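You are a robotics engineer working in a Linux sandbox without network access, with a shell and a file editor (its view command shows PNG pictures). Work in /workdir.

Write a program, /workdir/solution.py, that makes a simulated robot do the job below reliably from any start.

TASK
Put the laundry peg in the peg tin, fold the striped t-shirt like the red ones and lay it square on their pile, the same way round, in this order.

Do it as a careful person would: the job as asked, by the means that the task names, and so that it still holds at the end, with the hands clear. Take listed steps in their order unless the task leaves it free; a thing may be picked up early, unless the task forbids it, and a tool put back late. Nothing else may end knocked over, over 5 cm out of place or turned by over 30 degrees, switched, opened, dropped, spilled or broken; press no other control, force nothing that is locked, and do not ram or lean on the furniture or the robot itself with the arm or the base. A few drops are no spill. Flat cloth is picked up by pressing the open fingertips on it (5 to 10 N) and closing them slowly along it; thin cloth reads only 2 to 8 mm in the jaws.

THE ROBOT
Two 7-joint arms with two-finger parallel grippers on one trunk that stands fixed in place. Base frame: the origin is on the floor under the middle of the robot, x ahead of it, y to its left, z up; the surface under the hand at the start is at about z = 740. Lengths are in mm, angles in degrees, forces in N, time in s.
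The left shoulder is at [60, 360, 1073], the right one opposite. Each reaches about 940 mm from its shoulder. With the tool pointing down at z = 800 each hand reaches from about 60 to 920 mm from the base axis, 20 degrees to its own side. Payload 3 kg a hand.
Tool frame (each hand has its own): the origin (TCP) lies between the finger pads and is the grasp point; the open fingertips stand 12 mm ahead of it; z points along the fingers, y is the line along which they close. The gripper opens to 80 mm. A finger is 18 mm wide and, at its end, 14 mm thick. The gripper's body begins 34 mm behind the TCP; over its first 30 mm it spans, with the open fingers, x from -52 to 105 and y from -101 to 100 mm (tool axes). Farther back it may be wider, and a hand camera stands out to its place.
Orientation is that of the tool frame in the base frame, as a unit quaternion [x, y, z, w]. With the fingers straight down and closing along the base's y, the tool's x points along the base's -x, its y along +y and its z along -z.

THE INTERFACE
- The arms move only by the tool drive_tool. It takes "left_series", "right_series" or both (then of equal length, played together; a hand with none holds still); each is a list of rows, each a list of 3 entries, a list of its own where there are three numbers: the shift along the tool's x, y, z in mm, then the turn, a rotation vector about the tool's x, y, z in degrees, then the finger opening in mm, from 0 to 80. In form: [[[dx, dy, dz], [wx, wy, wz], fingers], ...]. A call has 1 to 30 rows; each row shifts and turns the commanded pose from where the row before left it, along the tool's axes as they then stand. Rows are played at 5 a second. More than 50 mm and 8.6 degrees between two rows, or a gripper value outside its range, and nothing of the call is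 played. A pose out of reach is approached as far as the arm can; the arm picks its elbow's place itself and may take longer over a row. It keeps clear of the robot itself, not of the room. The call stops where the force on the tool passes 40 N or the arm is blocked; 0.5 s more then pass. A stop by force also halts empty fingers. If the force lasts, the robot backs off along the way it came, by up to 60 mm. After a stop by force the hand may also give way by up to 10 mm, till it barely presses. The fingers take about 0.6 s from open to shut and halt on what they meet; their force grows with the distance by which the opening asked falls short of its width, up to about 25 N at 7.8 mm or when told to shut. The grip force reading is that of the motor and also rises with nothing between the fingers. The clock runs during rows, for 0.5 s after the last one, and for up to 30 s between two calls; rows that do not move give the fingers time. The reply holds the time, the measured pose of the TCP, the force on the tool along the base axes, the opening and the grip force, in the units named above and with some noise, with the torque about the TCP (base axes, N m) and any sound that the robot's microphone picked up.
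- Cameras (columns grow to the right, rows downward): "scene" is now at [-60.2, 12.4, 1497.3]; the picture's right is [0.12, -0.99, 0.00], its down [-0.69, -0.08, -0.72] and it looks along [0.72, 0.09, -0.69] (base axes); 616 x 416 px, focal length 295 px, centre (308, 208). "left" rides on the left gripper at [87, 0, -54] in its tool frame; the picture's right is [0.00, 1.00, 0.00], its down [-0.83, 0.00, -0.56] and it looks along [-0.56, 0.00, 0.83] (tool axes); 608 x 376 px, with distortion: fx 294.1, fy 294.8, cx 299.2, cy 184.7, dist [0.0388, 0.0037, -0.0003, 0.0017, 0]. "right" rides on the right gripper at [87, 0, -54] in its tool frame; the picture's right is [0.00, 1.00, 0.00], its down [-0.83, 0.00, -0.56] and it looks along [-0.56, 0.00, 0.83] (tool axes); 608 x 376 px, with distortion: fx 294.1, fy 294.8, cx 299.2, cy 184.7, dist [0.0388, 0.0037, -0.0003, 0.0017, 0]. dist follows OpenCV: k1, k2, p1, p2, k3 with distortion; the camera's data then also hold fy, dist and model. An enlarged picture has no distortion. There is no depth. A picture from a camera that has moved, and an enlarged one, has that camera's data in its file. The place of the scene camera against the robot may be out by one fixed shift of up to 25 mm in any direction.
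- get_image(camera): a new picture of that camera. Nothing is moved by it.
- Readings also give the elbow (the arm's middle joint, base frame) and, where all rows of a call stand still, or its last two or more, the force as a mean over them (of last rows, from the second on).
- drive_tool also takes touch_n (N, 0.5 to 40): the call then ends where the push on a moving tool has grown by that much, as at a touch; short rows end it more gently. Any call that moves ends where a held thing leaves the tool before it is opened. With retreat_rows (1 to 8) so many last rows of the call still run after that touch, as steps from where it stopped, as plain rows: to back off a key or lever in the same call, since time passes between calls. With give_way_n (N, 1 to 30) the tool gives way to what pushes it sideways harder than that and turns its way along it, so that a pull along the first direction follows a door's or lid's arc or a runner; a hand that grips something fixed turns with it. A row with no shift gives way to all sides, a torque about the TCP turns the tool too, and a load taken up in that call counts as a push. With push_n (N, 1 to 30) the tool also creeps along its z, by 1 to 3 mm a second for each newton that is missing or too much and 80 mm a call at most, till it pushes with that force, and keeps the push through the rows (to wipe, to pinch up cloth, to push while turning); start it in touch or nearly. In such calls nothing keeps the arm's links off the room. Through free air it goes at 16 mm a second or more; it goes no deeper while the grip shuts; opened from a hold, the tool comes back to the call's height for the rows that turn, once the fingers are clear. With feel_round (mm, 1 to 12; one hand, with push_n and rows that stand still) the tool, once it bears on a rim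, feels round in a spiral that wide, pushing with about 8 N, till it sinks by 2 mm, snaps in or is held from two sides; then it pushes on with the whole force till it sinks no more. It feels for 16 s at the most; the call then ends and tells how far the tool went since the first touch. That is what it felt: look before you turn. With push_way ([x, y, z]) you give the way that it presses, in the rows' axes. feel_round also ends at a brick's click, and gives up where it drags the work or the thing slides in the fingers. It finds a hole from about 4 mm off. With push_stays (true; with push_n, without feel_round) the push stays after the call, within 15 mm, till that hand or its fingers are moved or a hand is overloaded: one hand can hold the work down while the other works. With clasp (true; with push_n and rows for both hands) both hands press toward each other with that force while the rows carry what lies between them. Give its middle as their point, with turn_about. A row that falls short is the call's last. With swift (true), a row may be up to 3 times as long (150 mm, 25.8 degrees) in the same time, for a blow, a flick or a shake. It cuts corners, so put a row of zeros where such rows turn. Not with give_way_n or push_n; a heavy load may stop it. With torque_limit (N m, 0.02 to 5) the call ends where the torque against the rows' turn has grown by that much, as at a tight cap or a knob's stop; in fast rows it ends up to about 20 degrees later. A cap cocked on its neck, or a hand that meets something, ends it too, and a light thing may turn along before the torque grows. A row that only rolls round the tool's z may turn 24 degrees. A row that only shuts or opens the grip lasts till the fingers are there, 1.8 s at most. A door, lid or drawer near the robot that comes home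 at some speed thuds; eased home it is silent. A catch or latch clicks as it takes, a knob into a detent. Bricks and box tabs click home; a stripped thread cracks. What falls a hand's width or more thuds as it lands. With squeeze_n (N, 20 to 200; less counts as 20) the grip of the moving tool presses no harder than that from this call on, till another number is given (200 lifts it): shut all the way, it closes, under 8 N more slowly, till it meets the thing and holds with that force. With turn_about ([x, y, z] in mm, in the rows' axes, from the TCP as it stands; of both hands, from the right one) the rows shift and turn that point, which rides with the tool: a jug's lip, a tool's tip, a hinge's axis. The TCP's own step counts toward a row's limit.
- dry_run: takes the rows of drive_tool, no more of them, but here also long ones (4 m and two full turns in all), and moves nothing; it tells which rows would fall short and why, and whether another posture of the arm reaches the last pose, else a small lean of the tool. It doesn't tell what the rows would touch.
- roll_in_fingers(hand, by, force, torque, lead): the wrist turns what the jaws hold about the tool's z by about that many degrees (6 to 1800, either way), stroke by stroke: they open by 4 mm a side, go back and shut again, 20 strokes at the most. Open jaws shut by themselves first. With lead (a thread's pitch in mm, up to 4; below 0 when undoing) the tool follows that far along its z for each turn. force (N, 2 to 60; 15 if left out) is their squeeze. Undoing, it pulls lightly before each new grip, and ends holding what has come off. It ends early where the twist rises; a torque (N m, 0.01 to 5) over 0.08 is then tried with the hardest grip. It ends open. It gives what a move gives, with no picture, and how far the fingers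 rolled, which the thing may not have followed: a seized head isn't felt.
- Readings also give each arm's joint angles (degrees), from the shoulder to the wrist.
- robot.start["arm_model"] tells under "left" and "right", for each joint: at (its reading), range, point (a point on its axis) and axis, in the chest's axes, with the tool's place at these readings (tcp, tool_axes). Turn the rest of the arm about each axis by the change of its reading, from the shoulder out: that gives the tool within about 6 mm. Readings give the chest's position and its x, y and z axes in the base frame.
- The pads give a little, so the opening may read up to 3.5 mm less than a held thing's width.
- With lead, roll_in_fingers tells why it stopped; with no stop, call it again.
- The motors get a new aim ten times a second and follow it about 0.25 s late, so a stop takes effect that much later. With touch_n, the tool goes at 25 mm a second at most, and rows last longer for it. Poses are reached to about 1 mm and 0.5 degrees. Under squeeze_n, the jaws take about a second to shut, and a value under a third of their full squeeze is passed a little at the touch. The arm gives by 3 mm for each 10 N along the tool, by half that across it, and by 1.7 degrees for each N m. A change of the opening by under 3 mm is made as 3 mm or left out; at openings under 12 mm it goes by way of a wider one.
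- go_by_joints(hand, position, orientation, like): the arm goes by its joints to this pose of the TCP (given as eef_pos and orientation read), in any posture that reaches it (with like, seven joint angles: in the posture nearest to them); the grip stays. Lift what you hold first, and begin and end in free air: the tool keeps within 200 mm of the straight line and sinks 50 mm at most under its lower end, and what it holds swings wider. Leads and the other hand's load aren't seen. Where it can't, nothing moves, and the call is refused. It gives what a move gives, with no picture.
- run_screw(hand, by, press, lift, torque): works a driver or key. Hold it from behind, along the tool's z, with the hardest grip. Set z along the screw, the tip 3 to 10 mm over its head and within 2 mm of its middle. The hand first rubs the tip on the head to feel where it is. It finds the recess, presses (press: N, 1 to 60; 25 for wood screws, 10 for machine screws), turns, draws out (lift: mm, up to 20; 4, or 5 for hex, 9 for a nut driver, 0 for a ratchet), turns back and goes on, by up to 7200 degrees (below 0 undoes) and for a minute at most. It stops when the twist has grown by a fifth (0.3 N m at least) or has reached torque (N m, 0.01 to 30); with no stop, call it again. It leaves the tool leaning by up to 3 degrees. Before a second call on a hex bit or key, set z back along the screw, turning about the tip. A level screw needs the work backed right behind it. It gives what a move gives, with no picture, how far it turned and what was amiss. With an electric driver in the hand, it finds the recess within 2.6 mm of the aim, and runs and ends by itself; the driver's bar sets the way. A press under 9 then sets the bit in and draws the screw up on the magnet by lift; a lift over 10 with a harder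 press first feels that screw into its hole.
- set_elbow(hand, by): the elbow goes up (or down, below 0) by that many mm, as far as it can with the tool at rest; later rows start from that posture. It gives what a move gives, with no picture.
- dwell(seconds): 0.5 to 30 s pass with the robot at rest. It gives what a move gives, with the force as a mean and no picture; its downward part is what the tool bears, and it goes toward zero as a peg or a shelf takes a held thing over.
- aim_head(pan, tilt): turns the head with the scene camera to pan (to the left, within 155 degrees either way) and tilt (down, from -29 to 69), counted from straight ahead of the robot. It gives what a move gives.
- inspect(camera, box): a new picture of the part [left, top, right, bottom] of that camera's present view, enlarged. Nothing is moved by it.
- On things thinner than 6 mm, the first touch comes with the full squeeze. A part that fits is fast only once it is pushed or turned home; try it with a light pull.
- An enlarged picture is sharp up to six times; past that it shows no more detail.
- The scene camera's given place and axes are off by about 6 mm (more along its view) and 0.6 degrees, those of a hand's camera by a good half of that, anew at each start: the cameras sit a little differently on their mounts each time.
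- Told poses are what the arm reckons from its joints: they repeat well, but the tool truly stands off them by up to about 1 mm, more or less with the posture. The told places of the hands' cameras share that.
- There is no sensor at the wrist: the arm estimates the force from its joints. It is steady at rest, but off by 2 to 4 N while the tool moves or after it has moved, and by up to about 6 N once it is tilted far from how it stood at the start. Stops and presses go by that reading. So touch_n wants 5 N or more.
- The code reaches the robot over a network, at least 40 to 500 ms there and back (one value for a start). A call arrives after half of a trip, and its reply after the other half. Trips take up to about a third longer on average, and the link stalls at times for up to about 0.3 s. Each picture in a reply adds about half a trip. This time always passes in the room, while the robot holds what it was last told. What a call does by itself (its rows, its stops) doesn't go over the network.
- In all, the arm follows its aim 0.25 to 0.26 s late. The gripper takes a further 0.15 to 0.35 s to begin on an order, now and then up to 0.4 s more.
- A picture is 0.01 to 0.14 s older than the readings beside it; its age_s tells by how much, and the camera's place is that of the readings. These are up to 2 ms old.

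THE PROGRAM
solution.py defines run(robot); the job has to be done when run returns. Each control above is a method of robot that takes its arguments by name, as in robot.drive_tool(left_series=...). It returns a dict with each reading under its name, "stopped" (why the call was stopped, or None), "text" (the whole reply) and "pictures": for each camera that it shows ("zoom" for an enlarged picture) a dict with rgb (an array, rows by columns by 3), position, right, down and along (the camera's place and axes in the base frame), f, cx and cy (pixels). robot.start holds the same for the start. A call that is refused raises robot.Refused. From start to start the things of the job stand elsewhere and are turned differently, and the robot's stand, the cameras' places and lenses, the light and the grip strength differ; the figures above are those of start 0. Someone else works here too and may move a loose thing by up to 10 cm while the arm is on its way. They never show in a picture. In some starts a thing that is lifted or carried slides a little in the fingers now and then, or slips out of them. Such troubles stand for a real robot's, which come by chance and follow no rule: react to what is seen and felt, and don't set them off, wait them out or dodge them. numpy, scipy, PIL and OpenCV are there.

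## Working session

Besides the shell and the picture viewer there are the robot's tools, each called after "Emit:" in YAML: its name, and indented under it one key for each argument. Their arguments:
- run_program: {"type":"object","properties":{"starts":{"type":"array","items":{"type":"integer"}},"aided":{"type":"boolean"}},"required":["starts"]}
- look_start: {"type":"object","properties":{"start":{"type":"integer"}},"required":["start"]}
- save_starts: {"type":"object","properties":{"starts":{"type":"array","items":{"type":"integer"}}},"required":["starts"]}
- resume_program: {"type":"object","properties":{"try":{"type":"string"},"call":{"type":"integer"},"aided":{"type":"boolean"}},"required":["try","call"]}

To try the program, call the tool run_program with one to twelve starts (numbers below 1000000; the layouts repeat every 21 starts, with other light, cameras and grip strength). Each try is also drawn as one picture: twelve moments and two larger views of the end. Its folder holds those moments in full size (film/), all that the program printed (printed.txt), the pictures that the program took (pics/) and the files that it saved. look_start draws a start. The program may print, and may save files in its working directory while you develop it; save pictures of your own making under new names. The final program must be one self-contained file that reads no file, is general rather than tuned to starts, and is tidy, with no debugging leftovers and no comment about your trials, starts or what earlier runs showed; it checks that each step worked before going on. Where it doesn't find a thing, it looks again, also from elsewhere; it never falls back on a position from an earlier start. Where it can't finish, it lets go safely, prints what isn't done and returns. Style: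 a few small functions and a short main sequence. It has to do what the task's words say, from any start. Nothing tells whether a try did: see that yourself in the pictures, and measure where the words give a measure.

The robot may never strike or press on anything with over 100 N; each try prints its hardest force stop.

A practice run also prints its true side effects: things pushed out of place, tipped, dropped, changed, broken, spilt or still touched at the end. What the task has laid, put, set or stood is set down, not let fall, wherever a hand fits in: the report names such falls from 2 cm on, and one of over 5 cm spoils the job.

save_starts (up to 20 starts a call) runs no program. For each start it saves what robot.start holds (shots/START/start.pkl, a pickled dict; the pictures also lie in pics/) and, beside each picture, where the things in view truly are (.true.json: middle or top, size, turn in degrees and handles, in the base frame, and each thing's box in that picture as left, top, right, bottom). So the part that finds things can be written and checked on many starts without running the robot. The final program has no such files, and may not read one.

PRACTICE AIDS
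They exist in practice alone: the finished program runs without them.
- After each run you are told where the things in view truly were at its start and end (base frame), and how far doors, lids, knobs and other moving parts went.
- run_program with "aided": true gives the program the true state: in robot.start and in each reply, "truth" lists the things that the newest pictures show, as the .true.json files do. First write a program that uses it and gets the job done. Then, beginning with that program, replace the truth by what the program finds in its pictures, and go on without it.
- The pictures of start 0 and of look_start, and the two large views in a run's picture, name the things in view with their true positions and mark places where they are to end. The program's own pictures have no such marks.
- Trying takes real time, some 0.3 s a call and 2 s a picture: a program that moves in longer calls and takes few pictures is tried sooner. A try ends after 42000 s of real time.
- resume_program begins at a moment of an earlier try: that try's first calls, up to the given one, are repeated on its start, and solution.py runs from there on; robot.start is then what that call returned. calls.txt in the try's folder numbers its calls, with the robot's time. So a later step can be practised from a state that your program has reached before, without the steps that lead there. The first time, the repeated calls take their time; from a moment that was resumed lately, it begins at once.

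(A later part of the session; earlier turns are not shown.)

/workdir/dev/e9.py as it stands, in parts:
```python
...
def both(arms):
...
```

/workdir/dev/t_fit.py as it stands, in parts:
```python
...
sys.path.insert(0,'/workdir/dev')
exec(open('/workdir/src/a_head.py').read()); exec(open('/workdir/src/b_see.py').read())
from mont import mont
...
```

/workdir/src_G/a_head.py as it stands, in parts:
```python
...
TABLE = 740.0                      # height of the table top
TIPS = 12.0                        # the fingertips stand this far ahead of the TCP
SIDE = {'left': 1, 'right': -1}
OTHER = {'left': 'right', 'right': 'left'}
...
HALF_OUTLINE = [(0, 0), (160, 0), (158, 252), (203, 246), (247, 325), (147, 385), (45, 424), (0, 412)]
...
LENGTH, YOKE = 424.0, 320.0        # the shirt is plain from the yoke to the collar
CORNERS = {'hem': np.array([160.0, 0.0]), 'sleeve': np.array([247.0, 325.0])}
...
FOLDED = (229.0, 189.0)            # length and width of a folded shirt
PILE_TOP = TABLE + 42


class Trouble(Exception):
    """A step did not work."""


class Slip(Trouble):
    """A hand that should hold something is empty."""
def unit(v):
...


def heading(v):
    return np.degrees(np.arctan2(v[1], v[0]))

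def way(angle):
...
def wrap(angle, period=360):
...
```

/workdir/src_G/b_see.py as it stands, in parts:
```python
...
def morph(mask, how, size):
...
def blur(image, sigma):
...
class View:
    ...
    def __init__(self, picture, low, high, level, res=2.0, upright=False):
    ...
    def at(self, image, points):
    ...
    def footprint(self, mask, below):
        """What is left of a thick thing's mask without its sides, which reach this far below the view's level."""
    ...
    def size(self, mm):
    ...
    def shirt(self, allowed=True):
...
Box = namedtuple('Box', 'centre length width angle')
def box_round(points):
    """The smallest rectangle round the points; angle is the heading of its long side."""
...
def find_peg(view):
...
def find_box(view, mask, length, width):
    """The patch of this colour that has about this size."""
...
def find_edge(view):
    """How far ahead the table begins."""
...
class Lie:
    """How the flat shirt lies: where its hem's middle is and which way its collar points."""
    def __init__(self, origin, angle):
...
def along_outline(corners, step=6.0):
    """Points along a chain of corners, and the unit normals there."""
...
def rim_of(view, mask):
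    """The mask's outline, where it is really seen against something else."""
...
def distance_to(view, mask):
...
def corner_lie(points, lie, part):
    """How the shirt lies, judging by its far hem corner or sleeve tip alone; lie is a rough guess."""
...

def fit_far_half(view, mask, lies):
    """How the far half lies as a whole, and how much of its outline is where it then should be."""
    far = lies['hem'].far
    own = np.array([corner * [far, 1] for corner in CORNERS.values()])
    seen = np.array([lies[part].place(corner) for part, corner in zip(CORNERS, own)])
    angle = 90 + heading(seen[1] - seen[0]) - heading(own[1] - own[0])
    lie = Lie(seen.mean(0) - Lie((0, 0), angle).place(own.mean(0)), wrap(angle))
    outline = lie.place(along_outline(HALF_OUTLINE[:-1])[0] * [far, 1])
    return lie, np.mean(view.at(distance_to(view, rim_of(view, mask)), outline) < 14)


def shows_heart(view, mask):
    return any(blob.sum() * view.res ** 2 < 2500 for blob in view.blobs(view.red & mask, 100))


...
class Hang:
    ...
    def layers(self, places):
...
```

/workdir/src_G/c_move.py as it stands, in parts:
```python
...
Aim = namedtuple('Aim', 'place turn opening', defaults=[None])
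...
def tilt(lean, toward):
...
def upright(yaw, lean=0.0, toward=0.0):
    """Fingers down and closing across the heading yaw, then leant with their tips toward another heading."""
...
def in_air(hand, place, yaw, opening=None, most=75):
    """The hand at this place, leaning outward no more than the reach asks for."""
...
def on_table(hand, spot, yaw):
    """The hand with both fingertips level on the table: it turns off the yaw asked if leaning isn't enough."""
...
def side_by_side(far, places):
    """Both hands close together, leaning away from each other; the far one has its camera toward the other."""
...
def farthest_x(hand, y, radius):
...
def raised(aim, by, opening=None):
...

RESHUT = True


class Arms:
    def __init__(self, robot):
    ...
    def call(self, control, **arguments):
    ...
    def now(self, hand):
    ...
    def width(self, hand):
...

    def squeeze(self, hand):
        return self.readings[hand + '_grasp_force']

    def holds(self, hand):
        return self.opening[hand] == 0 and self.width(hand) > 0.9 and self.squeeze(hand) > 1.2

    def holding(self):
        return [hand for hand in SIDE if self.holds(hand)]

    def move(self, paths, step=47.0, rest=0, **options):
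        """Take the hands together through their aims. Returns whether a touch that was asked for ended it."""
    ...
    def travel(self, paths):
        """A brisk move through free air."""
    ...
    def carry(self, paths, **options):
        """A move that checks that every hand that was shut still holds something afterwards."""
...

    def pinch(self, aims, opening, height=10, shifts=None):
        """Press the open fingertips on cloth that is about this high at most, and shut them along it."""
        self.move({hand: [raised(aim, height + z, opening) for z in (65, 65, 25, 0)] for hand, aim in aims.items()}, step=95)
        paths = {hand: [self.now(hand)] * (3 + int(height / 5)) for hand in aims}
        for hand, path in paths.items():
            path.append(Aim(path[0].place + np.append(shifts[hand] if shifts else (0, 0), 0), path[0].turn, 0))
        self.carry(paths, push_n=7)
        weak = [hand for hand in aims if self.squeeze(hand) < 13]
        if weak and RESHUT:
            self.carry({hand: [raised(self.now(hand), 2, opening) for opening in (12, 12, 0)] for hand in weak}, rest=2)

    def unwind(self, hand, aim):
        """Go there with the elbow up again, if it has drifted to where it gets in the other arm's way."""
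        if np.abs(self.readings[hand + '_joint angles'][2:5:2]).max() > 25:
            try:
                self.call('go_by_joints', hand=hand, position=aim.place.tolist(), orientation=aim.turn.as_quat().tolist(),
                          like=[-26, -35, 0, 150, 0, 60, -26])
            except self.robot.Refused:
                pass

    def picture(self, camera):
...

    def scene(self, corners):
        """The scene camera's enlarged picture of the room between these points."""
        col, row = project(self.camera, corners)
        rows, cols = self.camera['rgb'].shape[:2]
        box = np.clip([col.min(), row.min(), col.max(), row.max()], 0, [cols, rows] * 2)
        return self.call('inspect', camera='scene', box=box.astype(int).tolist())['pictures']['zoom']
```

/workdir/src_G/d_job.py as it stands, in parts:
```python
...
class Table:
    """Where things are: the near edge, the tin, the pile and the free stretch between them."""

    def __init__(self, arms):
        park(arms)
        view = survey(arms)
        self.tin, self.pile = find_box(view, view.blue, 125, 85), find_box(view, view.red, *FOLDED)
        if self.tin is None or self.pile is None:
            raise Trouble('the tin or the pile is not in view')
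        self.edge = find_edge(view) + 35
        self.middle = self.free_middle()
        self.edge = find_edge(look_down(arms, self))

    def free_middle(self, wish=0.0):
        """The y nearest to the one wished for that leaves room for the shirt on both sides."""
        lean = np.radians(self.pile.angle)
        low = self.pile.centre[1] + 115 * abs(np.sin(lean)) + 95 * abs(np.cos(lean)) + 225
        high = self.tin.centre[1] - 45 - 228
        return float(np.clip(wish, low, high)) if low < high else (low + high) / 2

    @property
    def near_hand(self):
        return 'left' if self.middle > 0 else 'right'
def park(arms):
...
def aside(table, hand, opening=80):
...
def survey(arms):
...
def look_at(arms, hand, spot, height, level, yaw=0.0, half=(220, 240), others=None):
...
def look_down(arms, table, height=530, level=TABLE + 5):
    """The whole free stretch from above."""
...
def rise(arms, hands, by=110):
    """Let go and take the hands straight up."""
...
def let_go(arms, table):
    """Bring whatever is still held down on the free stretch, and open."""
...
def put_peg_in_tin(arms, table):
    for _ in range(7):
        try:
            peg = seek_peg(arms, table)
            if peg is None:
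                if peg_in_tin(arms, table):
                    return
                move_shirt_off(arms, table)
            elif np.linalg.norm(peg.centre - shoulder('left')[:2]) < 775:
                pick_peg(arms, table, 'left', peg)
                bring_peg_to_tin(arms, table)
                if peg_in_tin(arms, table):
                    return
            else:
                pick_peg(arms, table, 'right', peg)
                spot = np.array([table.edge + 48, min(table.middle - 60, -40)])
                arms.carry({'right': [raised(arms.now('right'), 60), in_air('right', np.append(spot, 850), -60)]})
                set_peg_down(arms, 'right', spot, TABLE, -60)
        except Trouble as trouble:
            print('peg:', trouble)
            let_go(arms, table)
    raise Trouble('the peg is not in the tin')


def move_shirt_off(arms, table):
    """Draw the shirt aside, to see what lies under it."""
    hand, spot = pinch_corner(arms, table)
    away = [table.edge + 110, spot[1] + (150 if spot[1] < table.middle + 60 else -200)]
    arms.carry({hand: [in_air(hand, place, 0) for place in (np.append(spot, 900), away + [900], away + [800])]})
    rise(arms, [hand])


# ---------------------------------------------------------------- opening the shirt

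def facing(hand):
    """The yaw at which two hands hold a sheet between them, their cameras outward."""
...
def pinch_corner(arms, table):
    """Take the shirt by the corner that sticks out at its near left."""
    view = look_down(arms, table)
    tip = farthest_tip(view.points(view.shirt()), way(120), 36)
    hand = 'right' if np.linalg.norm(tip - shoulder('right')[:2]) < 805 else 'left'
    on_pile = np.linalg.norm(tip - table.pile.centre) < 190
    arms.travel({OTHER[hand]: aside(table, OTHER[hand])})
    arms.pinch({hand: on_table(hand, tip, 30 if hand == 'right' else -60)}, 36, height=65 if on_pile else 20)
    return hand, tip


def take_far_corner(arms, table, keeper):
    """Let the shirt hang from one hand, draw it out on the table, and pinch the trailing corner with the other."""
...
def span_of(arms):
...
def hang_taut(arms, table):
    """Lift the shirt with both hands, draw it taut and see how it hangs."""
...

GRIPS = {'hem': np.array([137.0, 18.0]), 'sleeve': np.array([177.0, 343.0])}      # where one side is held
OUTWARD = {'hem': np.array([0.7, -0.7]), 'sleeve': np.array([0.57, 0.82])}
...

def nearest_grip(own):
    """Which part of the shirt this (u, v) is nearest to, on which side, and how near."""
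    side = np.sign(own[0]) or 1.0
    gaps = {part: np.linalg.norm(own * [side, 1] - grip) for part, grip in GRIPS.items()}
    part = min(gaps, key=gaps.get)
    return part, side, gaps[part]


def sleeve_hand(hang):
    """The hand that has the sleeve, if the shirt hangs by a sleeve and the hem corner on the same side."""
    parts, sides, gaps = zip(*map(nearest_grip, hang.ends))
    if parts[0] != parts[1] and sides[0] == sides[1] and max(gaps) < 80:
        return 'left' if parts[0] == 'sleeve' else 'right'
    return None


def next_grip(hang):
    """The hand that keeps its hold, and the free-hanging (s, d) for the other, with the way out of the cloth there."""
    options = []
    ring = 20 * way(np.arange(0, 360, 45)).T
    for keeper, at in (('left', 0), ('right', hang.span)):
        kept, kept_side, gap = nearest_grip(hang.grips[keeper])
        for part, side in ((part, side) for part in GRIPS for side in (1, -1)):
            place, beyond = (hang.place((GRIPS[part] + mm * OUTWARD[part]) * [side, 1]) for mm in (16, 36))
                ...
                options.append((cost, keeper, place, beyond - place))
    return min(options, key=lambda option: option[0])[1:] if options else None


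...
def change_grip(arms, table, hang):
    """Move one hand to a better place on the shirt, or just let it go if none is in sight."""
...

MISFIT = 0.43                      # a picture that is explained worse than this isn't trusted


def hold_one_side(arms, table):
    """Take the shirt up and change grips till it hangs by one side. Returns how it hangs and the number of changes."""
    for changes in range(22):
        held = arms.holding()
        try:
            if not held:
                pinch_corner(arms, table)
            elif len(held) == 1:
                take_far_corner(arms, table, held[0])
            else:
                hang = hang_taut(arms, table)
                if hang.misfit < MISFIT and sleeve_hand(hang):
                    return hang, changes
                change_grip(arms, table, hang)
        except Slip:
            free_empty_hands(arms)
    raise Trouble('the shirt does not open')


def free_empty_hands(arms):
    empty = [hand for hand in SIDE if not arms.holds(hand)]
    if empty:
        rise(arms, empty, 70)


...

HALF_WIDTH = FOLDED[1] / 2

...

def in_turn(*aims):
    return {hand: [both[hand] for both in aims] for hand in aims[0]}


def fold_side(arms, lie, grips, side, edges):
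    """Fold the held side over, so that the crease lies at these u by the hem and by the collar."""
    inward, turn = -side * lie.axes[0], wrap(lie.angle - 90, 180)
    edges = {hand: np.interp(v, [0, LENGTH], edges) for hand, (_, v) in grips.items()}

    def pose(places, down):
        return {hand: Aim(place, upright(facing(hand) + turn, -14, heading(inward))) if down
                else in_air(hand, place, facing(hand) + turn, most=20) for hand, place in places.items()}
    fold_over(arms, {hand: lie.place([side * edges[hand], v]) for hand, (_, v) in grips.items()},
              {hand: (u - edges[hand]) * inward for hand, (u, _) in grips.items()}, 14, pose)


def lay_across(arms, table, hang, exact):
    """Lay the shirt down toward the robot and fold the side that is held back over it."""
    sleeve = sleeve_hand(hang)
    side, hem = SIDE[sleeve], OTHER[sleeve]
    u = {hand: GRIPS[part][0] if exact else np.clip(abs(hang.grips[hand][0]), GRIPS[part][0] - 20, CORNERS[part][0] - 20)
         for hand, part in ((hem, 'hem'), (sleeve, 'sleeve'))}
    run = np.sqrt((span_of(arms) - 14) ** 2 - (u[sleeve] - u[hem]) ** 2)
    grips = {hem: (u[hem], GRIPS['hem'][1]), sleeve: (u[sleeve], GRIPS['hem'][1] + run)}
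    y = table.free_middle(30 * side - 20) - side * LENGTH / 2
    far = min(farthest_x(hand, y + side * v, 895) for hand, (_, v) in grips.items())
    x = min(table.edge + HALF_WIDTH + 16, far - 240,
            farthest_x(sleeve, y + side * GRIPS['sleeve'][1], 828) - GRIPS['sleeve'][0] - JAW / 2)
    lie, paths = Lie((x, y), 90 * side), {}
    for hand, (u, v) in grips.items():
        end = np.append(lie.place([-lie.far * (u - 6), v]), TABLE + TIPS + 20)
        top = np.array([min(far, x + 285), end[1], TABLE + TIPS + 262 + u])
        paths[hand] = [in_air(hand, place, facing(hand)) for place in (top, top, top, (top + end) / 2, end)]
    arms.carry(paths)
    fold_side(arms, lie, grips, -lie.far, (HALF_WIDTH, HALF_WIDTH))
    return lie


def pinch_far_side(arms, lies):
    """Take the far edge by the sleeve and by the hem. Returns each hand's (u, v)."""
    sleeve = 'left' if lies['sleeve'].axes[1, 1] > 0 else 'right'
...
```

View /workdir/pics/m.png

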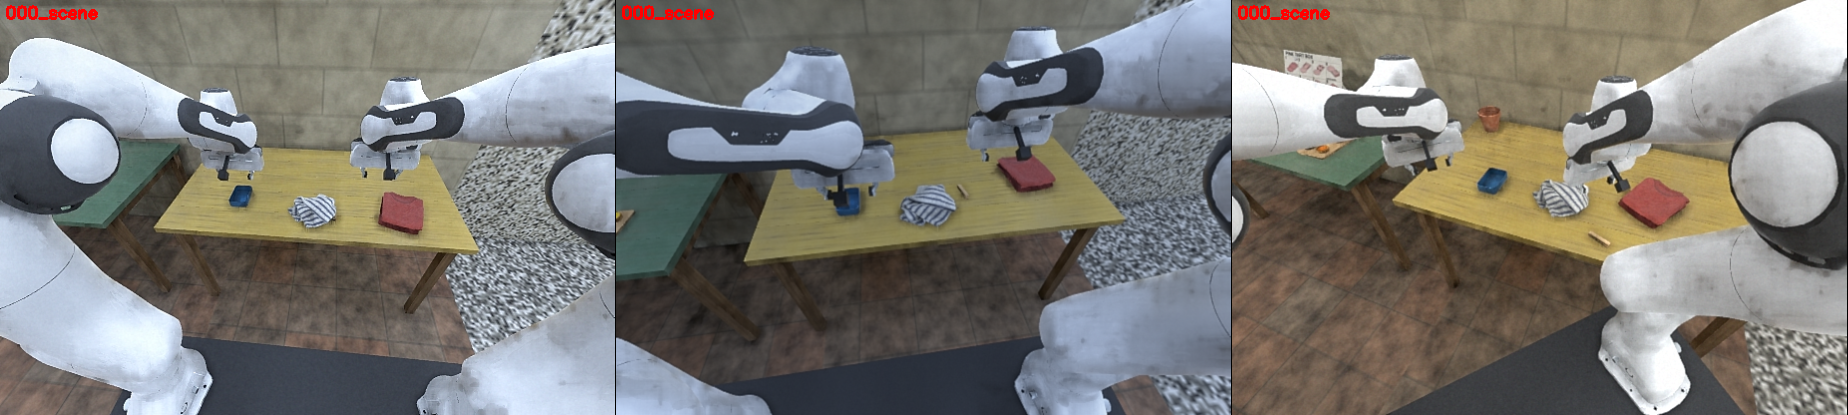

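```bash
cd /workdir; python3 - <<'E'
import re
def sub(path, old, new):
    s=open(path).read(); assert s.count(old)==1,(path,old[:60],s.count(old)); open(path,'w').write(s.replace(old,new))
def between(path, a, b, new):
    s=open(path).read(); i=s.index(a); j=s.index(b,i) if b else len(s); open(path,'w').write(s[:i]+new+s[j:])
H,S,M,J=('src/'+n for n in ('a_head.py','b_see.py','c_move.py','d_job.py'))

sub(H,"PILE_TOP = TABLE + 42\n","""PILE_TOP = TABLE + 42
GRIPS = {'hem': np.array([137.0, 18.0]), 'sleeve': np.array([175.0, 348.0])}      # where one side is held
CREASE = 90.0                      # the u at which the sides are folded in
APART = 150.0                      # how near to each other the hands can work
MISFIT = 0.43                      # a picture of the hanging shirt that is explained worse isn't trusted
PATIENCE = 1000.0                  # seconds after which nothing is begun anew
""")

sub(M,"RESHUT = True\n\n\n","SHUTTING = [(1.0,), (0.35, 0.65, 1.0)]\n\n\n")
between(M,"    def squeeze(self, hand):","    def holding(self):",'''    def holds(self, hand):
        return self.opening[hand] == 0 and self.width(hand) > 0.9 and self.readings[hand + '_grasp_force'] > 1.2

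    def late(self):
        return self.readings['time_s'] > PATIENCE

''')
between(M,"    def pinch(self","    def unwind(",'''    def pinch(self, aims, opening, height=10, inward=None):
        """Press the open fingertips on cloth that is this high at most, and shut them along it.

        At an edge, the finger that is farther inward stays where it is. A hand that misses tries once more.
        """
        inward = {hand: np.append(inward[hand] if inward else (0, 0), 0) for hand in aims}
        for approach, shares in zip(((65, 65, 25, 0), (20, 20, 0)), SHUTTING):
            self.move({hand: [raised(aim, height + z, opening) for z in approach] for hand, aim in aims.items()}, step=95)
            paths = {hand: [self.now(hand)] * (3 + int(height / 2.6)) for hand in aims}
            for hand, path in paths.items():
                path += [Aim(path[0].place + share * opening / 2 * inward[hand], path[0].turn, (1 - share) * opening)
                         for share in shares]
            self.move(paths, push_n=7)
            aims = {hand: aim._replace(place=aim.place + 4 * inward[hand]) for hand, aim in aims.items() if not self.holds(hand)}
            opening += 10
            if not aims:
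                return
        raise Slip('the fingers took no cloth')

''')
sub(M,'''    def scene(self, corners):''','''    def turn_head(self, pan, tilt):
        self.call('aim_head', pan=pan, tilt=tilt)
        self.camera = self.picture('scene')

    def scene(self, corners):''')

between(S,"def fit_far_half(","def shows_heart(",'''def flatness(view, mask, lies):
    """How much of the far half's outline is where it should be, going by its two corners."""
    far = lies['hem'].far
    own = np.array([corner * [far, 1] for corner in CORNERS.values()])
    seen = np.array([lies[part].place(corner) for part, corner in zip(CORNERS, own)])
    angle = 90 + heading(seen[1] - seen[0]) - heading(own[1] - own[0])
    lie = Lie(seen.mean(0) - Lie((0, 0), angle).place(own.mean(0)), wrap(angle))
    outline = lie.place(along_outline(HALF_OUTLINE[:-1])[0] * [far, 1])
    return np.mean(view.at(distance_to(view, rim_of(view, mask)), outline) < 14)


def near_crease(points, guess):
    """How the shirt lies, judging by its folded near side, and by how much that crease is crooked."""
    u, v = (guess.own(points) * [-guess.far, 1]).T
    rows = np.arange(40, 390, 20)
    edge = [u[np.abs(v - row) < 10].max(initial=0) for row in rows]
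    line = np.polyfit(rows, edge, 1)
    hem, collar = (guess.place([guess.far * (CREASE + 3 - np.polyval(line, row)), row]) for row in (0, LENGTH))
    lie = Lie(hem, heading(collar - hem))
    u, v = lie.own(points).T
    start = np.percentile(v[u * lie.far < 20], 0.7)
    return Lie(lie.place([0, start]), lie.angle), np.abs(np.polyval(line, rows) - edge).max()


def outline_of(points, angle):
    """The rectangle round the partly folded shirt, whose length runs about this way."""
    lie = Lie((0, 0), angle + wrap(box_round(points).angle - angle, 90))
    low, high = np.percentile(lie.own(points), [0.3, 99.7], axis=0)
    return Box(lie.place((low + high) / 2), *(high - low)[::-1], lie.angle)


def collar_heading(view, box):
    """Which end of the pile has the collar: its seam is dark and its neck is cut in."""
    u, v = Lie(box.centre, box.angle).own(np.stack([view.x, view.y], -1)).transpose(2, 0, 1)
    dark = np.maximum(0, blur(view.light, 7) - blur(view.light, 1))
    signs = [dark[(np.abs(u) < 40) & (np.abs(end * v - 58) < 24)].mean()
             + 0.02 * np.mean(~view.red[(np.abs(u) < 30) & (np.abs(end * v - box.length / 2 + 8) < 5)]) for end in (1, -1)]
    return wrap(box.angle + 180 * (signs[1] > signs[0]))


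def overhang(packet, pile):
    """The most by which a corner of the folded shirt's outline is off the pile's edges."""
    signs = np.array([(1, 1), (1, -1), (-1, 1), (-1, -1)]) / 2
    corners = Lie(packet.centre, packet.angle).place(signs * [packet.width, packet.length])
    return np.abs(Lie(pile.centre, pile.angle).own(corners) - signs * FOLDED[::-1]).max()


''')

between(J,"    def __init__(self, arms):","    def free_middle(",'''    def __init__(self, arms):
        self.tin = self.pile = self.home = None
        park(arms)
        for pan in (0, -25, 25):
            arms.turn_head(pan, 44)
            view = survey(arms)
            self.tin = self.tin or find_box(view, view.blue, 125, 85)
            self.pile = self.pile or find_box(view, view.red, *FOLDED)
            if self.tin and self.pile:
                break
        else:
            raise Trouble('the tin or the pile is not in view')
        if pan:
            arms.turn_head(0, 44)
        self.edge = find_edge(view) + 35
        self.middle = self.free_middle()
        self.edge = find_edge(look_down(arms, self))

''')
sub(J,'''    park(arms)
    peg = find_peg(survey(arms)) or find_peg(look_down(arms, table))
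    return peg
''','''    park(arms)
    return find_peg(survey(arms)) or find_peg(look_down(arms, table))
''')
sub(J,"                move_shirt_off(arms, table)\n","                move_shirt(arms, table, table.middle + (120 if attempt % 2 == 0 else -100))\n")
sub(J,"    for _ in range(7):\n        try:\n            peg = seek_peg","    for attempt in range(7):\n        try:\n            peg = seek_peg")
between(J,"def move_shirt_off(","# ---------------------------------------------------------------- opening",'''def move_shirt(arms, table, y):
    """Lift the shirt off whatever it covers, and let it down in a heap at this y."""
    hand, x = pinch_corner(arms, table), table.edge + 165
    places = [arms.now(hand).place + [0, 0, 200], [x, y, 1270], [x, y, TABLE + 70]]
    arms.carry({hand: [in_air(hand, place, facing(hand)) for place in places]})
    rise(arms, [hand])


''')
sub(J,"height=65 if on_pile else 20)\n    return hand, tip\n","height=60 if on_pile else 20)\n    return hand\n")
between(J,"GRIPS = {'hem'","def nearest_grip(",'''TAKES = [('hem', (148, 7), (0.7, -0.7), 0),             # places on the rim to move a hand to: the part, its (u, v),
         ('sleeve', (186, 358), (0.57, 0.82), 0),       # the way out of the cloth, and how much worse it serves
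         ('sleeve', (140, 384), (0.43, 0.9), 30),
         ('sleeve', (100, 399), (0.36, 0.93), 70)]


''')
sub(J,'''    if parts[0] != parts[1] and sides[0] == sides[1] and max(gaps) < 80:''','''    near = [gap < 80 or (abs(u) > 75 and v > 360) for gap, (u, v) in zip(gaps, hang.ends)]
    if parts[0] != parts[1] and sides[0] == sides[1] and all(near):''')
between(J,"        for part, side in ((part, side) for part in GRIPS","    return min(options",'''        for (part, own, out, worse), side in ((take, side) for take in TAKES for side in (1, -1)):
            place, beyond = (hang.place((own + mm * np.array(out)) * [side, 1]) for mm in (0, 20))
            if place[1] > 130 and abs(place[0] - at) > 130 and hang.layers(place + ring).max() < 2:
                cost = worse + (gap if kept == 'hem' else 30 + 3 * gap) + 150 * (part == kept or side != kept_side)
                options.append((cost, keeper, place, beyond - place))
''')
between(J,"MISFIT = 0.43","def free_empty_hands(",'''def hold_one_side(arms, table):
    """Take the shirt up and change grips till it hangs by one side. Returns how it hangs and the number of changes."""
    changes = 0
    while not arms.late():
        held = arms.holding()
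        try:
            if not held:
                pinch_corner(arms, table)
            elif len(held) == 1:
                take_far_corner(arms, table, held[0])
            else:
                hang = hang_taut(arms, table)
                if hang.misfit < MISFIT and sleeve_hand(hang):
                    return hang, changes
                change_grip(arms, table, hang)
        except Slip:
            free_empty_hands(arms)
        changes += 1
    raise Trouble('the shirt does not come to lie flat')


''')
between(J,"HALF_WIDTH = FOLDED[1] / 2",None,'''def in_turn(*aims):
    return {hand: [both[hand] for both in aims] for hand in aims[0]}


def fold_over(arms, creases, reaches, height, pose):
    """Carry the held edge over the crease and let go. For each hand: a point of the crease, and the way on from it."""
    def aims(ahead, up, beyond=0, lift=0, opening=None):
        places = {hand: np.append(creases[hand] + ahead * reach + beyond * unit(reach),
                                  TABLE + TIPS + height + up * np.linalg.norm(reach) + lift) for hand, reach in reaches.items()}
        return {hand: aim._replace(opening=opening) for hand, aim in pose(places, up == 0).items()}
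    short = -0.8 * height
    gap = 17 + max(map(arms.width, SIDE))
    arms.carry(in_turn(aims(-1, 0.03), aims(-0.6, 0.52), aims(0, 0.8), aims(0.55, 0.55), aims(1, 0, short, 4)), step=35)
    arms.move(in_turn(*[aims(1, 0, short, 0, gap)] * 3, aims(1, 0, short + 26), aims(1, 0, short + 34, 100)), step=35)


def fold_side(arms, lie, grips, side):
    """Fold the side that is held at these (u, v) over onto the shirt."""
    inward, turn = -side * lie.axes[0], wrap(lie.angle - 90, 180)

    def pose(places, down):
        return {hand: Aim(place, upright(facing(hand) + turn, -14, heading(inward))) if down
                else in_air(hand, place, facing(hand) + turn, most=20) for hand, place in places.items()}
    fold_over(arms, {hand: lie.place([side * CREASE, v]) for hand, (_, v) in grips.items()},
              {hand: (u - CREASE) * inward for hand, (u, _) in grips.items()}, 14, pose)


JAW = 40.0                         # the opening for taking an edge


def lay_across(arms, table, hang, exact):
    """Lay the shirt down toward the robot and fold the side that is held back over it."""
    sleeve = sleeve_hand(hang)
    side, hem = SIDE[sleeve], OTHER[sleeve]
    u = {hand: GRIPS[part][0] if exact else np.clip(abs(hang.grips[hand][0]), 120, CORNERS[part][0] - 20)
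         for hand, part in ((hem, 'hem'), (sleeve, 'sleeve'))}
    run = np.sqrt((span_of(arms) - 14) ** 2 - (u[sleeve] - u[hem]) ** 2)
    grips = {hem: (u[hem], GRIPS['hem'][1]), sleeve: (u[sleeve], GRIPS['hem'][1] + run)}
    y = table.free_middle(30 * side - 20) - side * LENGTH / 2
    far = min(farthest_x(hand, y + side * v, 895) for hand, (_, v) in grips.items())
    x = min(table.edge + CREASE + 20, far - 240,
            farthest_x(sleeve, y + side * GRIPS['sleeve'][1], 832) - GRIPS['sleeve'][0] - JAW / 2)
    lie, paths = Lie((x, y), 90 * side), {}
    for hand, (u, v) in grips.items():
        end = np.append(lie.place([-lie.far * (u - 6), v]), TABLE + TIPS + 20)
        top = np.array([min(far, x + 285), end[1], TABLE + TIPS + 262 + u])
        paths[hand] = [in_air(hand, place, facing(hand)) for place in (top, top, top, (top + end) / 2, end)]
    arms.carry(paths)
    fold_side(arms, lie, grips, -lie.far)
    return lie


def pinch_far_side(arms, lies):
    """Take the far edge by the sleeve and by the hem. Returns the part that each hand has."""
    sleeve = 'left' if lies['sleeve'].axes[1, 1] > 0 else 'right'
    parts, aims, inward = {sleeve: 'sleeve', OTHER[sleeve]: 'hem'}, {}, {}
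    for hand, part in parts.items():
        lie, (u, v) = lies[part], GRIPS[part]
        aims[hand] = on_table(hand, lie.place([lie.far * (u + JAW / 2), v]), facing(hand) + wrap(lie.angle - 90, 180))
        inward[hand] = -lie.far * lie.axes[0]
    arms.pinch(aims, JAW, inward=inward)
    return parts


def lies_true(lie, lies):
    """Whether the far corners are where the near crease says they should be."""
    hem, sleeve = (lie.own(lies[part].place(corner * [lie.far, 1])) * [lie.far, 1] - corner for part, corner in CORNERS.items())
    return np.all(np.abs(hem) < [30, 35]) and np.all(np.abs(sleeve) < [25, 55])


def fold_sides(arms, table):
    """Turn the shirt over till it lies flat on its front, and fold both sides in. Returns the collar's heading."""
    while True:
        hang, changes = hold_one_side(arms, table)
        exact = changes == 0 and max(nearest_grip(own)[2] for own in hang.ends) < 50
        try:
            guess = lay_across(arms, table, hang, exact)
            view = look_down(arms, table)
            mask = view.shirt()
            lies = {part: corner_lie(view.points(mask), guess, part) for part in CORNERS}
            flat = flatness(view, mask, lies)
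            if flat < 0.22:
                continue
            lie, crooked = near_crease(view.points(mask), guess)
            parts = pinch_far_side(arms, lies)
            if exact and hang.front and flat > 0.55 and crooked < 16 and lies_true(lie, lies):
                grips = {hand: (abs(lie.own(arms.now(hand).place[:2])[0]), 1.025 * GRIPS[part][1] - 4) for hand, part in parts.items()}
                fold_side(arms, lie, grips, lie.far)
                return lie.angle
        except Slip:
            free_empty_hands(arms)


def pinch_right_end(arms, points, box, far, inset, height):
    """Take both corners of the folded shirt's right end, this far in. Returns where each hand then is."""
    lie, spots = Lie(box.centre, 90 + wrap(box.angle - 90, 180)), {}
    u, v = lie.own(points).T
    for hand, across in ((far, APART / 2), (OTHER[far], -APART / 2)):
        end = v[np.abs(u - across + 8 * np.sign(across)) < 14].min(initial=25 - box.length / 2)
        spots[hand] = lie.place([across, end + inset])
    opening = inset + 15
    aims = side_by_side(far, {hand: np.append(spot - opening / 2 * lie.axes[1], TABLE + TIPS) for hand, spot in spots.items()})
    park(arms)
    arms.travel({hand: raised(aim._replace(place=aim.place + [0, 130 * SIDE[hand], 0]), 130) for hand, aim in aims.items()})
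    arms.pinch(aims, opening, height, dict.fromkeys(SIDE, lie.axes[1]))
    return spots


def fold_in_half(arms, table, angle):
    """Fold the right half of the strip onto the left one. Returns whether the collar half is then on top."""
    view = look_down(arms, table, 480, TABLE + 8)
    points = view.points(view.shirt())
    strip = outline_of(points, angle)
    if strip.length < 385 or abs(strip.width - FOLDED[1]) > 30:
        raise Trouble('the sides are not folded neatly')
    collar_on_top, leftward = way(angle)[1] < 0, way(90 + wrap(strip.angle - 90, 180))
    spots = pinch_right_end(arms, points, strip, 'right', 30, 13)
    crease = strip.centre + (strip.length / 2 - (FOLDED[0] + 2 if collar_on_top else FOLDED[0] - 16)) * way(strip.angle)
    reaches = {hand: (crease - spot) @ leftward * leftward for hand, spot in spots.items()}
    fold_over(arms, {hand: spots[hand] + reaches[hand] for hand in SIDE}, reaches, 22,
              lambda places, down: side_by_side('right', places))
    return collar_on_top


# ---------------------------------------------------------------- stacking

def look_at_pile(arms, table, level):
    return look_at(arms, 'right', table.pile.centre, 400, level, half=(260, 280), others={'left': aside(table, 'left')})


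def find_pile(arms, table, covered=False):
    """See where the pile stands now. Its angle is the heading of its collar end."""
    for _ in range(2):
        view = look_at_pile(arms, table, TABLE + 34)
        box = find_box(view, view.footprint(view.red | (covered and view.shirt()), 24), *FOLDED)
        if box:
            collar = table.pile.angle + wrap(box.angle - table.pile.angle, 180) if table.home else collar_heading(view, box)
            table.pile = Box(box.centre + ((FOLDED[0] - box.length) / 2 + 2) * way(box.angle), *FOLDED, collar)
            return table.pile
        park(arms)
        view = survey(arms)
        box = find_box(view, view.red | (covered and view.shirt()), *FOLDED)
        table.pile = table.pile._replace(centre=(box or table.pile).centre)
    raise Trouble('the pile is not in view')


def draw_pile_near(arms, table, spot):
    """Press the open fingertips on the pile and draw it over the table to where both hands reach it."""
    table.home = table.home or find_pile(arms, table)
    for _ in range(3):
        yaw = wrap(table.pile.angle, 180)
        start, end = on_table('right', table.pile.centre, yaw), on_table('right', spot, 10)
        arms.travel({'right': [raised(start, PILE_TOP - TABLE + z, 80) for z in (100, 30, 4)]})
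        for _ in range(4):
            arms.move({'right': [arms.now('right')] * 5}, push_n=16)
            if arms.readings['right_contact_force'][2] > 8:
                break
        table.pile = table.pile._replace(centre=spot, angle=table.pile.angle + 10 - yaw)
        arms.move({'right': raised(end, arms.now('right').place[2] - end.place[2])}, step=14, push_n=16)
        rise(arms, ['right'])
        if np.linalg.norm(find_pile(arms, table).centre - spot) < 35:
            return
    raise Trouble('the pile does not come within reach of both hands')


PUSH = (18, 0, 15.5)


def push_pile(arms, pile, side, distance, turn):
    """Push the pile along an arc with both fingertips at its foot; side is the push's heading against the pile's."""
    def pile_at(share):
        return pile._replace(centre=pile.centre + share * distance * way(pile.angle + side + share * turn / 2),
                             angle=pile.angle + share * turn)

    def aim(share, back, up=0):
        toward = pile_at(share).angle + side
        spot = pile_at(share).centre - (FOLDED[int(side % 180 != 0)] / 2 + 12 + back) * way(toward)
        return Aim(np.append(spot, TABLE + PUSH[2] + up), upright(toward + PUSH[1], PUSH[0], toward), 80)
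    arms.travel({'right': [Aim(aim(0, 30, 150).place, upright(45)), aim(0, 30, 120), aim(0, 30, 30)]})
    arms.move({'right': aim(0, 28)}, rest=1)
    try:
        arms.move({'right': [aim(share, 0) for share in np.linspace(0, 1, 4)]}, step=16)
    except Trouble as trouble:
        print('pile:', trouble)
    done = min(np.linspace(0, 1, 21), key=lambda share: np.linalg.norm(aim(share, 0).place - arms.now('right').place))
    arms.travel({'right': [aim(done, 30, 6), aim(done, 35, 120), Aim(aim(done, 35, 150).place, upright(45))]})
    return pile_at(done)


def push_pile_home(arms, table, covered):
    """Push the pile back to its place: once from its side and once from its end, which share the turn."""
    for _ in range(3):
        pile, home = table.pile, table.home
        turn, share = wrap(home.angle - pile.angle), 0.5
        if np.linalg.norm(home.centre - pile.centre) < 30 and abs(turn) < 18:
            return
        for _ in range(6):
            ways = way(pile.angle + np.array([share * turn / 2 - 90, (1 + share) * turn / 2]))
            across, ahead = np.linalg.solve(ways, home.centre - pile.centre)
            share = abs(across) / (abs(across) + abs(ahead) + 1)
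        for side, distance, part in ((-90, across, share), (0, ahead, 1 - share)):
            if abs(distance) > 12:
                table.pile = push_pile(arms, table.pile, side + 180 * (distance < 0), abs(distance), part * turn)
        find_pile(arms, table, covered)
    raise Trouble('the pile is not back in its place')


def carry_to_pile(arms, points, packet, pile, collar_on_top):
    """Lift the folded shirt by its crease, turn its collar half the pile's way and draw it down onto the pile."""
    far, inset = 'right' if collar_on_top == (abs(wrap(pile.angle)) < 90) else 'left', 26
    spots = pinch_right_end(arms, points, packet, far, inset, 19)
    start, axis = (spots['left'] + spots['right']) / 2, heading(spots[far] - spots[OTHER[far]])
    end = pile.centre + (inset - 4 - packet.length / 2) * way(pile.angle)
    across, hang = wrap(pile.angle, 180) + 90 * SIDE[far], packet.length - inset

    def aims(middle, axis, z):
        return side_by_side(far, {hand: np.append(middle + half * way(axis), z + TIPS)
                                  for hand, half in ((far, APART / 2), (OTHER[far], -APART / 2))})

    def over(run, up, lean=0, opening=None):
        return {hand: Aim(aim.place, tilt(lean, pile.angle) * aim.turn, opening)
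                for hand, aim in aims(end + run * way(pile.angle), across, PILE_TOP + up).items()}
    top, turn = end + (hang + 25) * way(pile.angle), wrap(across - axis)
    arms.carry(in_turn(aims(start + [0, 30], axis, TABLE + 100), aims(start + [0, 30], axis + 0.25 * turn, TABLE + 195),
                       aims(0.75 * start + 0.25 * top, axis + 0.55 * turn, PILE_TOP + hang + 25),
                       over(hang + 25, hang + 22)), step=30, rest=3)
    arms.carry(in_turn(over(hang - 8, hang - 25), over(hang / 2, hang / 2 - 8), over(35, 36, 12), over(0, 18, 20)), step=28)
    gap = 20 + max(map(arms.width, SIDE))
    arms.move(in_turn(*[over(-9, 16, 20, gap)] * 3, over(-24, 60, 20), over(-30, 130)), step=35)
    arms.travel({hand: Aim(arms.now(hand).place + [0, 130 * SIDE[hand], 60], arms.now(hand).turn) for hand in SIDE})
    park(arms)


def lay_on_pile(arms, table, collar_on_top):
    view = look_down(arms, table, 400, TABLE + 16)
    packet = outline_of(view.points(view.shirt()), 90)
    if abs(packet.length - FOLDED[0]) > 35 or abs(packet.width - FOLDED[1]) > 35:
        raise Trouble('the shirt is not folded neatly')
    draw_pile_near(arms, table, np.array([min(table.edge + 122, 650), min(-240, packet.centre[1] - packet.length / 2 - 175)]))
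    view = look_at(arms, 'left', packet.centre, 400, TABLE + 16, others={'right': aside(table, 'right')})
    points = view.points(view.shirt())
    carry_to_pile(arms, points, outline_of(points, 90), table.pile, collar_on_top)


def lies_square(arms, table):
    view = look_at_pile(arms, table, PILE_TOP + 14)
    points = view.points(view.footprint(view.shirt(), 12))
    return overhang(outline_of(points, table.pile.angle), table.pile) < 27


def covers_pile(arms, table):
    view = look_at_pile(arms, table, PILE_TOP)
    own = Lie(table.pile.centre, table.pile.angle).own(view.points(morph(view.cloth, cv2.MORPH_OPEN, view.size(10))))
    return np.all(np.abs(own) < np.add(FOLDED[::-1], 60) / 2, axis=1).sum() * view.res ** 2 > 600


def fold_and_stack(arms, table):
    done = False
    while not done and not arms.late():
        try:
            lay_on_pile(arms, table, fold_in_half(arms, table, fold_sides(arms, table)))
            done = lies_square(arms, table)
        except Trouble as trouble:
            print('shirt:', trouble)
            let_go(arms, table)
        if table.home:
            covered = done or covers_pile(arms, table)
            if covered and not done and not arms.late():
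                move_shirt(arms, table, table.middle + 80)
                covered = False
                find_pile(arms, table)
            push_pile_home(arms, table, covered)
    if not done:
        raise Trouble('the shirt does not lie neatly folded on the pile')


def run(robot):
    arms = Arms(robot)
    try:
        table = Table(arms)
        put_peg_in_tin(arms, table)
        table.middle = table.free_middle()
        fold_and_stack(arms, table)
    except Trouble as trouble:
        print('Not done:', trouble)
    park(arms)
''')
E
cat > dev/names.py <<'E'

TRACE_STEPS = '''put_peg_in_tin seek_peg pick_peg set_peg_down peg_in_tin bring_peg_to_tin move_shirt pinch_corner take_far_corner hang_taut regrip lay_across fold_side pinch_far_side fold_sides fold_in_half find_pile lay_on_pile let_go pinch_right_end draw_pile_near push_pile push_pile_home carry_to_pile lies_square covers_pile'''
TRACE_VALUES = '''find_peg find_box find_edge flatness outline_of next_grip sleeve_hand near_crease overhang lies_true collar_heading'''
E
dev/build.sh final && cp solution.py /tmp/new.py; cat dev/t_fit.py dev/t_hang2.py
```

```text
import sys,glob,pickle,re
sys.path.insert(0,'/workdir/dev')
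exec(open('/workdir/src/a_head.py').read()); exec(open('/workdir/src/b_see.py').read())
from mont import mont
ims=[];labs=[]
for f in sorted(sum((glob.glob(p) for p in sys.argv[1:]),[])):
    p,a,k,t=pickle.load(open(f,'rb'))
    L=open(f.rsplit('/',1)[0]+'/log.txt').read(); L=L[:L.index('view '+f.rsplit('/',1)[1][:-4])]
    side=1 if 'left' in re.findall(r'> lay_across (.*)',L)[-1] else -1
    v=View(p,*a,**k); m=v.shirt(); P=v.points(m)
    g=Lie((0,0),90*side); lies={q:corner_lie(P,g,q) for q in CORNERS}; lie,share=fit_far_half(v,m,lies)
    im=v.rgb[:,:,::-1].copy(); px=lambda q:np.rint(v.pixels(q)[...,::-1]).astype(np.int32)
    cv2.polylines(im,[px(lie.place(np.array(HALF_OUTLINE)*[lie.far,1]))],False,(0,0,255),1)
    for q,gr in(('hem',(137,18)),('sleeve',(185,348))):
        l=lies[q]; cv2.line(im,tuple(px(l.place([gr[0]*l.far,gr[1]])).tolist()),tuple(px(l.place([(gr[0]+28)*l.far,gr[1]])).tolist()),(0,255,0),3)
    name=f.split('/')[-2][4:]+f.split('/')[-1][:3]
    print(name,'share %.2f'%share,lie.origin.round(),round(lie.angle),[round(wrap(l.angle-lie.angle)) for l in lies.values()],'len',round(np.linalg.norm(np.subtract(*[lies[q].place(CORNERS[q]*[lie.far,1]) for q in CORNERS]))))
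    ims.append(im[::-1,::-1][30:290,50:350]);labs.append(name+' %.2f'%share)
mont(ims,'/workdir/pics/a.png',5,360,312,labs)
import sys,glob,pickle,re,time
sys.path.insert(0,'/workdir/dev')
for f in 'a_head b_see c_move d_job'.split(): exec(open(f'/workdir/src/{f}.py').read())
from mont import mont
ims=[];labs=[]
for d in sorted(glob.glob(sys.argv[1])):
    lines=open(d+'/log.txt').read().split('\n')
    for i,l in enumerate(lines):
        m=re.search(r'view (v\d+_hang_taut)',l)
        if not m: continue
        call=[x for x in lines[:i] if x.strip().startswith('#')][-1]
        L,R=[np.array(eval('['+x+']'),float) for x in re.findall(r'[LR]\[(.*?)\]',call)]
        w=[float(x) for x in re.findall(r' w([\d.]+)',call)]
        if min(w)<0.9: continue
        p,a,k,T=pickle.load(open(f'{d}/{m[1]}.pkl','rb')); t0=time.time()
        try: v=View(p,*a,**k); h=Hang(v,L,np.linalg.norm(L-R))
        except Trouble as e: print(d,m[1],e); continue
        t=[x for x in T or [] if x['name'].startswith('striped')]
        near=''
        if t:
            own=np.array(t[0]['own_corners']+[t[0]['neck']]); near=[(int(np.argmin(np.linalg.norm(own-x,axis=1))),int(np.linalg.norm(own-x,axis=1).min())) for x in (L,R)]
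        old=re.search(r'mis ([\d.]+) (\[\[.*?\]\])',lines[i+1])
        ng=None if sleeve_hand(h) else next_grip(h)
        print(d[5:],m[1][:3],f'span {h.span:.0f} mis {h.misfit:.2f}',h.ends.round().astype(int).tolist(),'F' if h.front else 'b',sleeve_hand(h),'| old',old and old[1],old and old[2],'| true',near,'| next',ng and (ng[0],ng[1].round().tolist()),f'{time.time()-t0:.1f}s')
        ims.append(v.rgb[::-1,::-1,::-1]); labs.append(d[-7:]+m[1][:3]+f' {h.misfit:.2f} {sleeve_hand(h)}')
mont(ims[:48],'/workdir/pics/a.png',8,250,190,labs)
```

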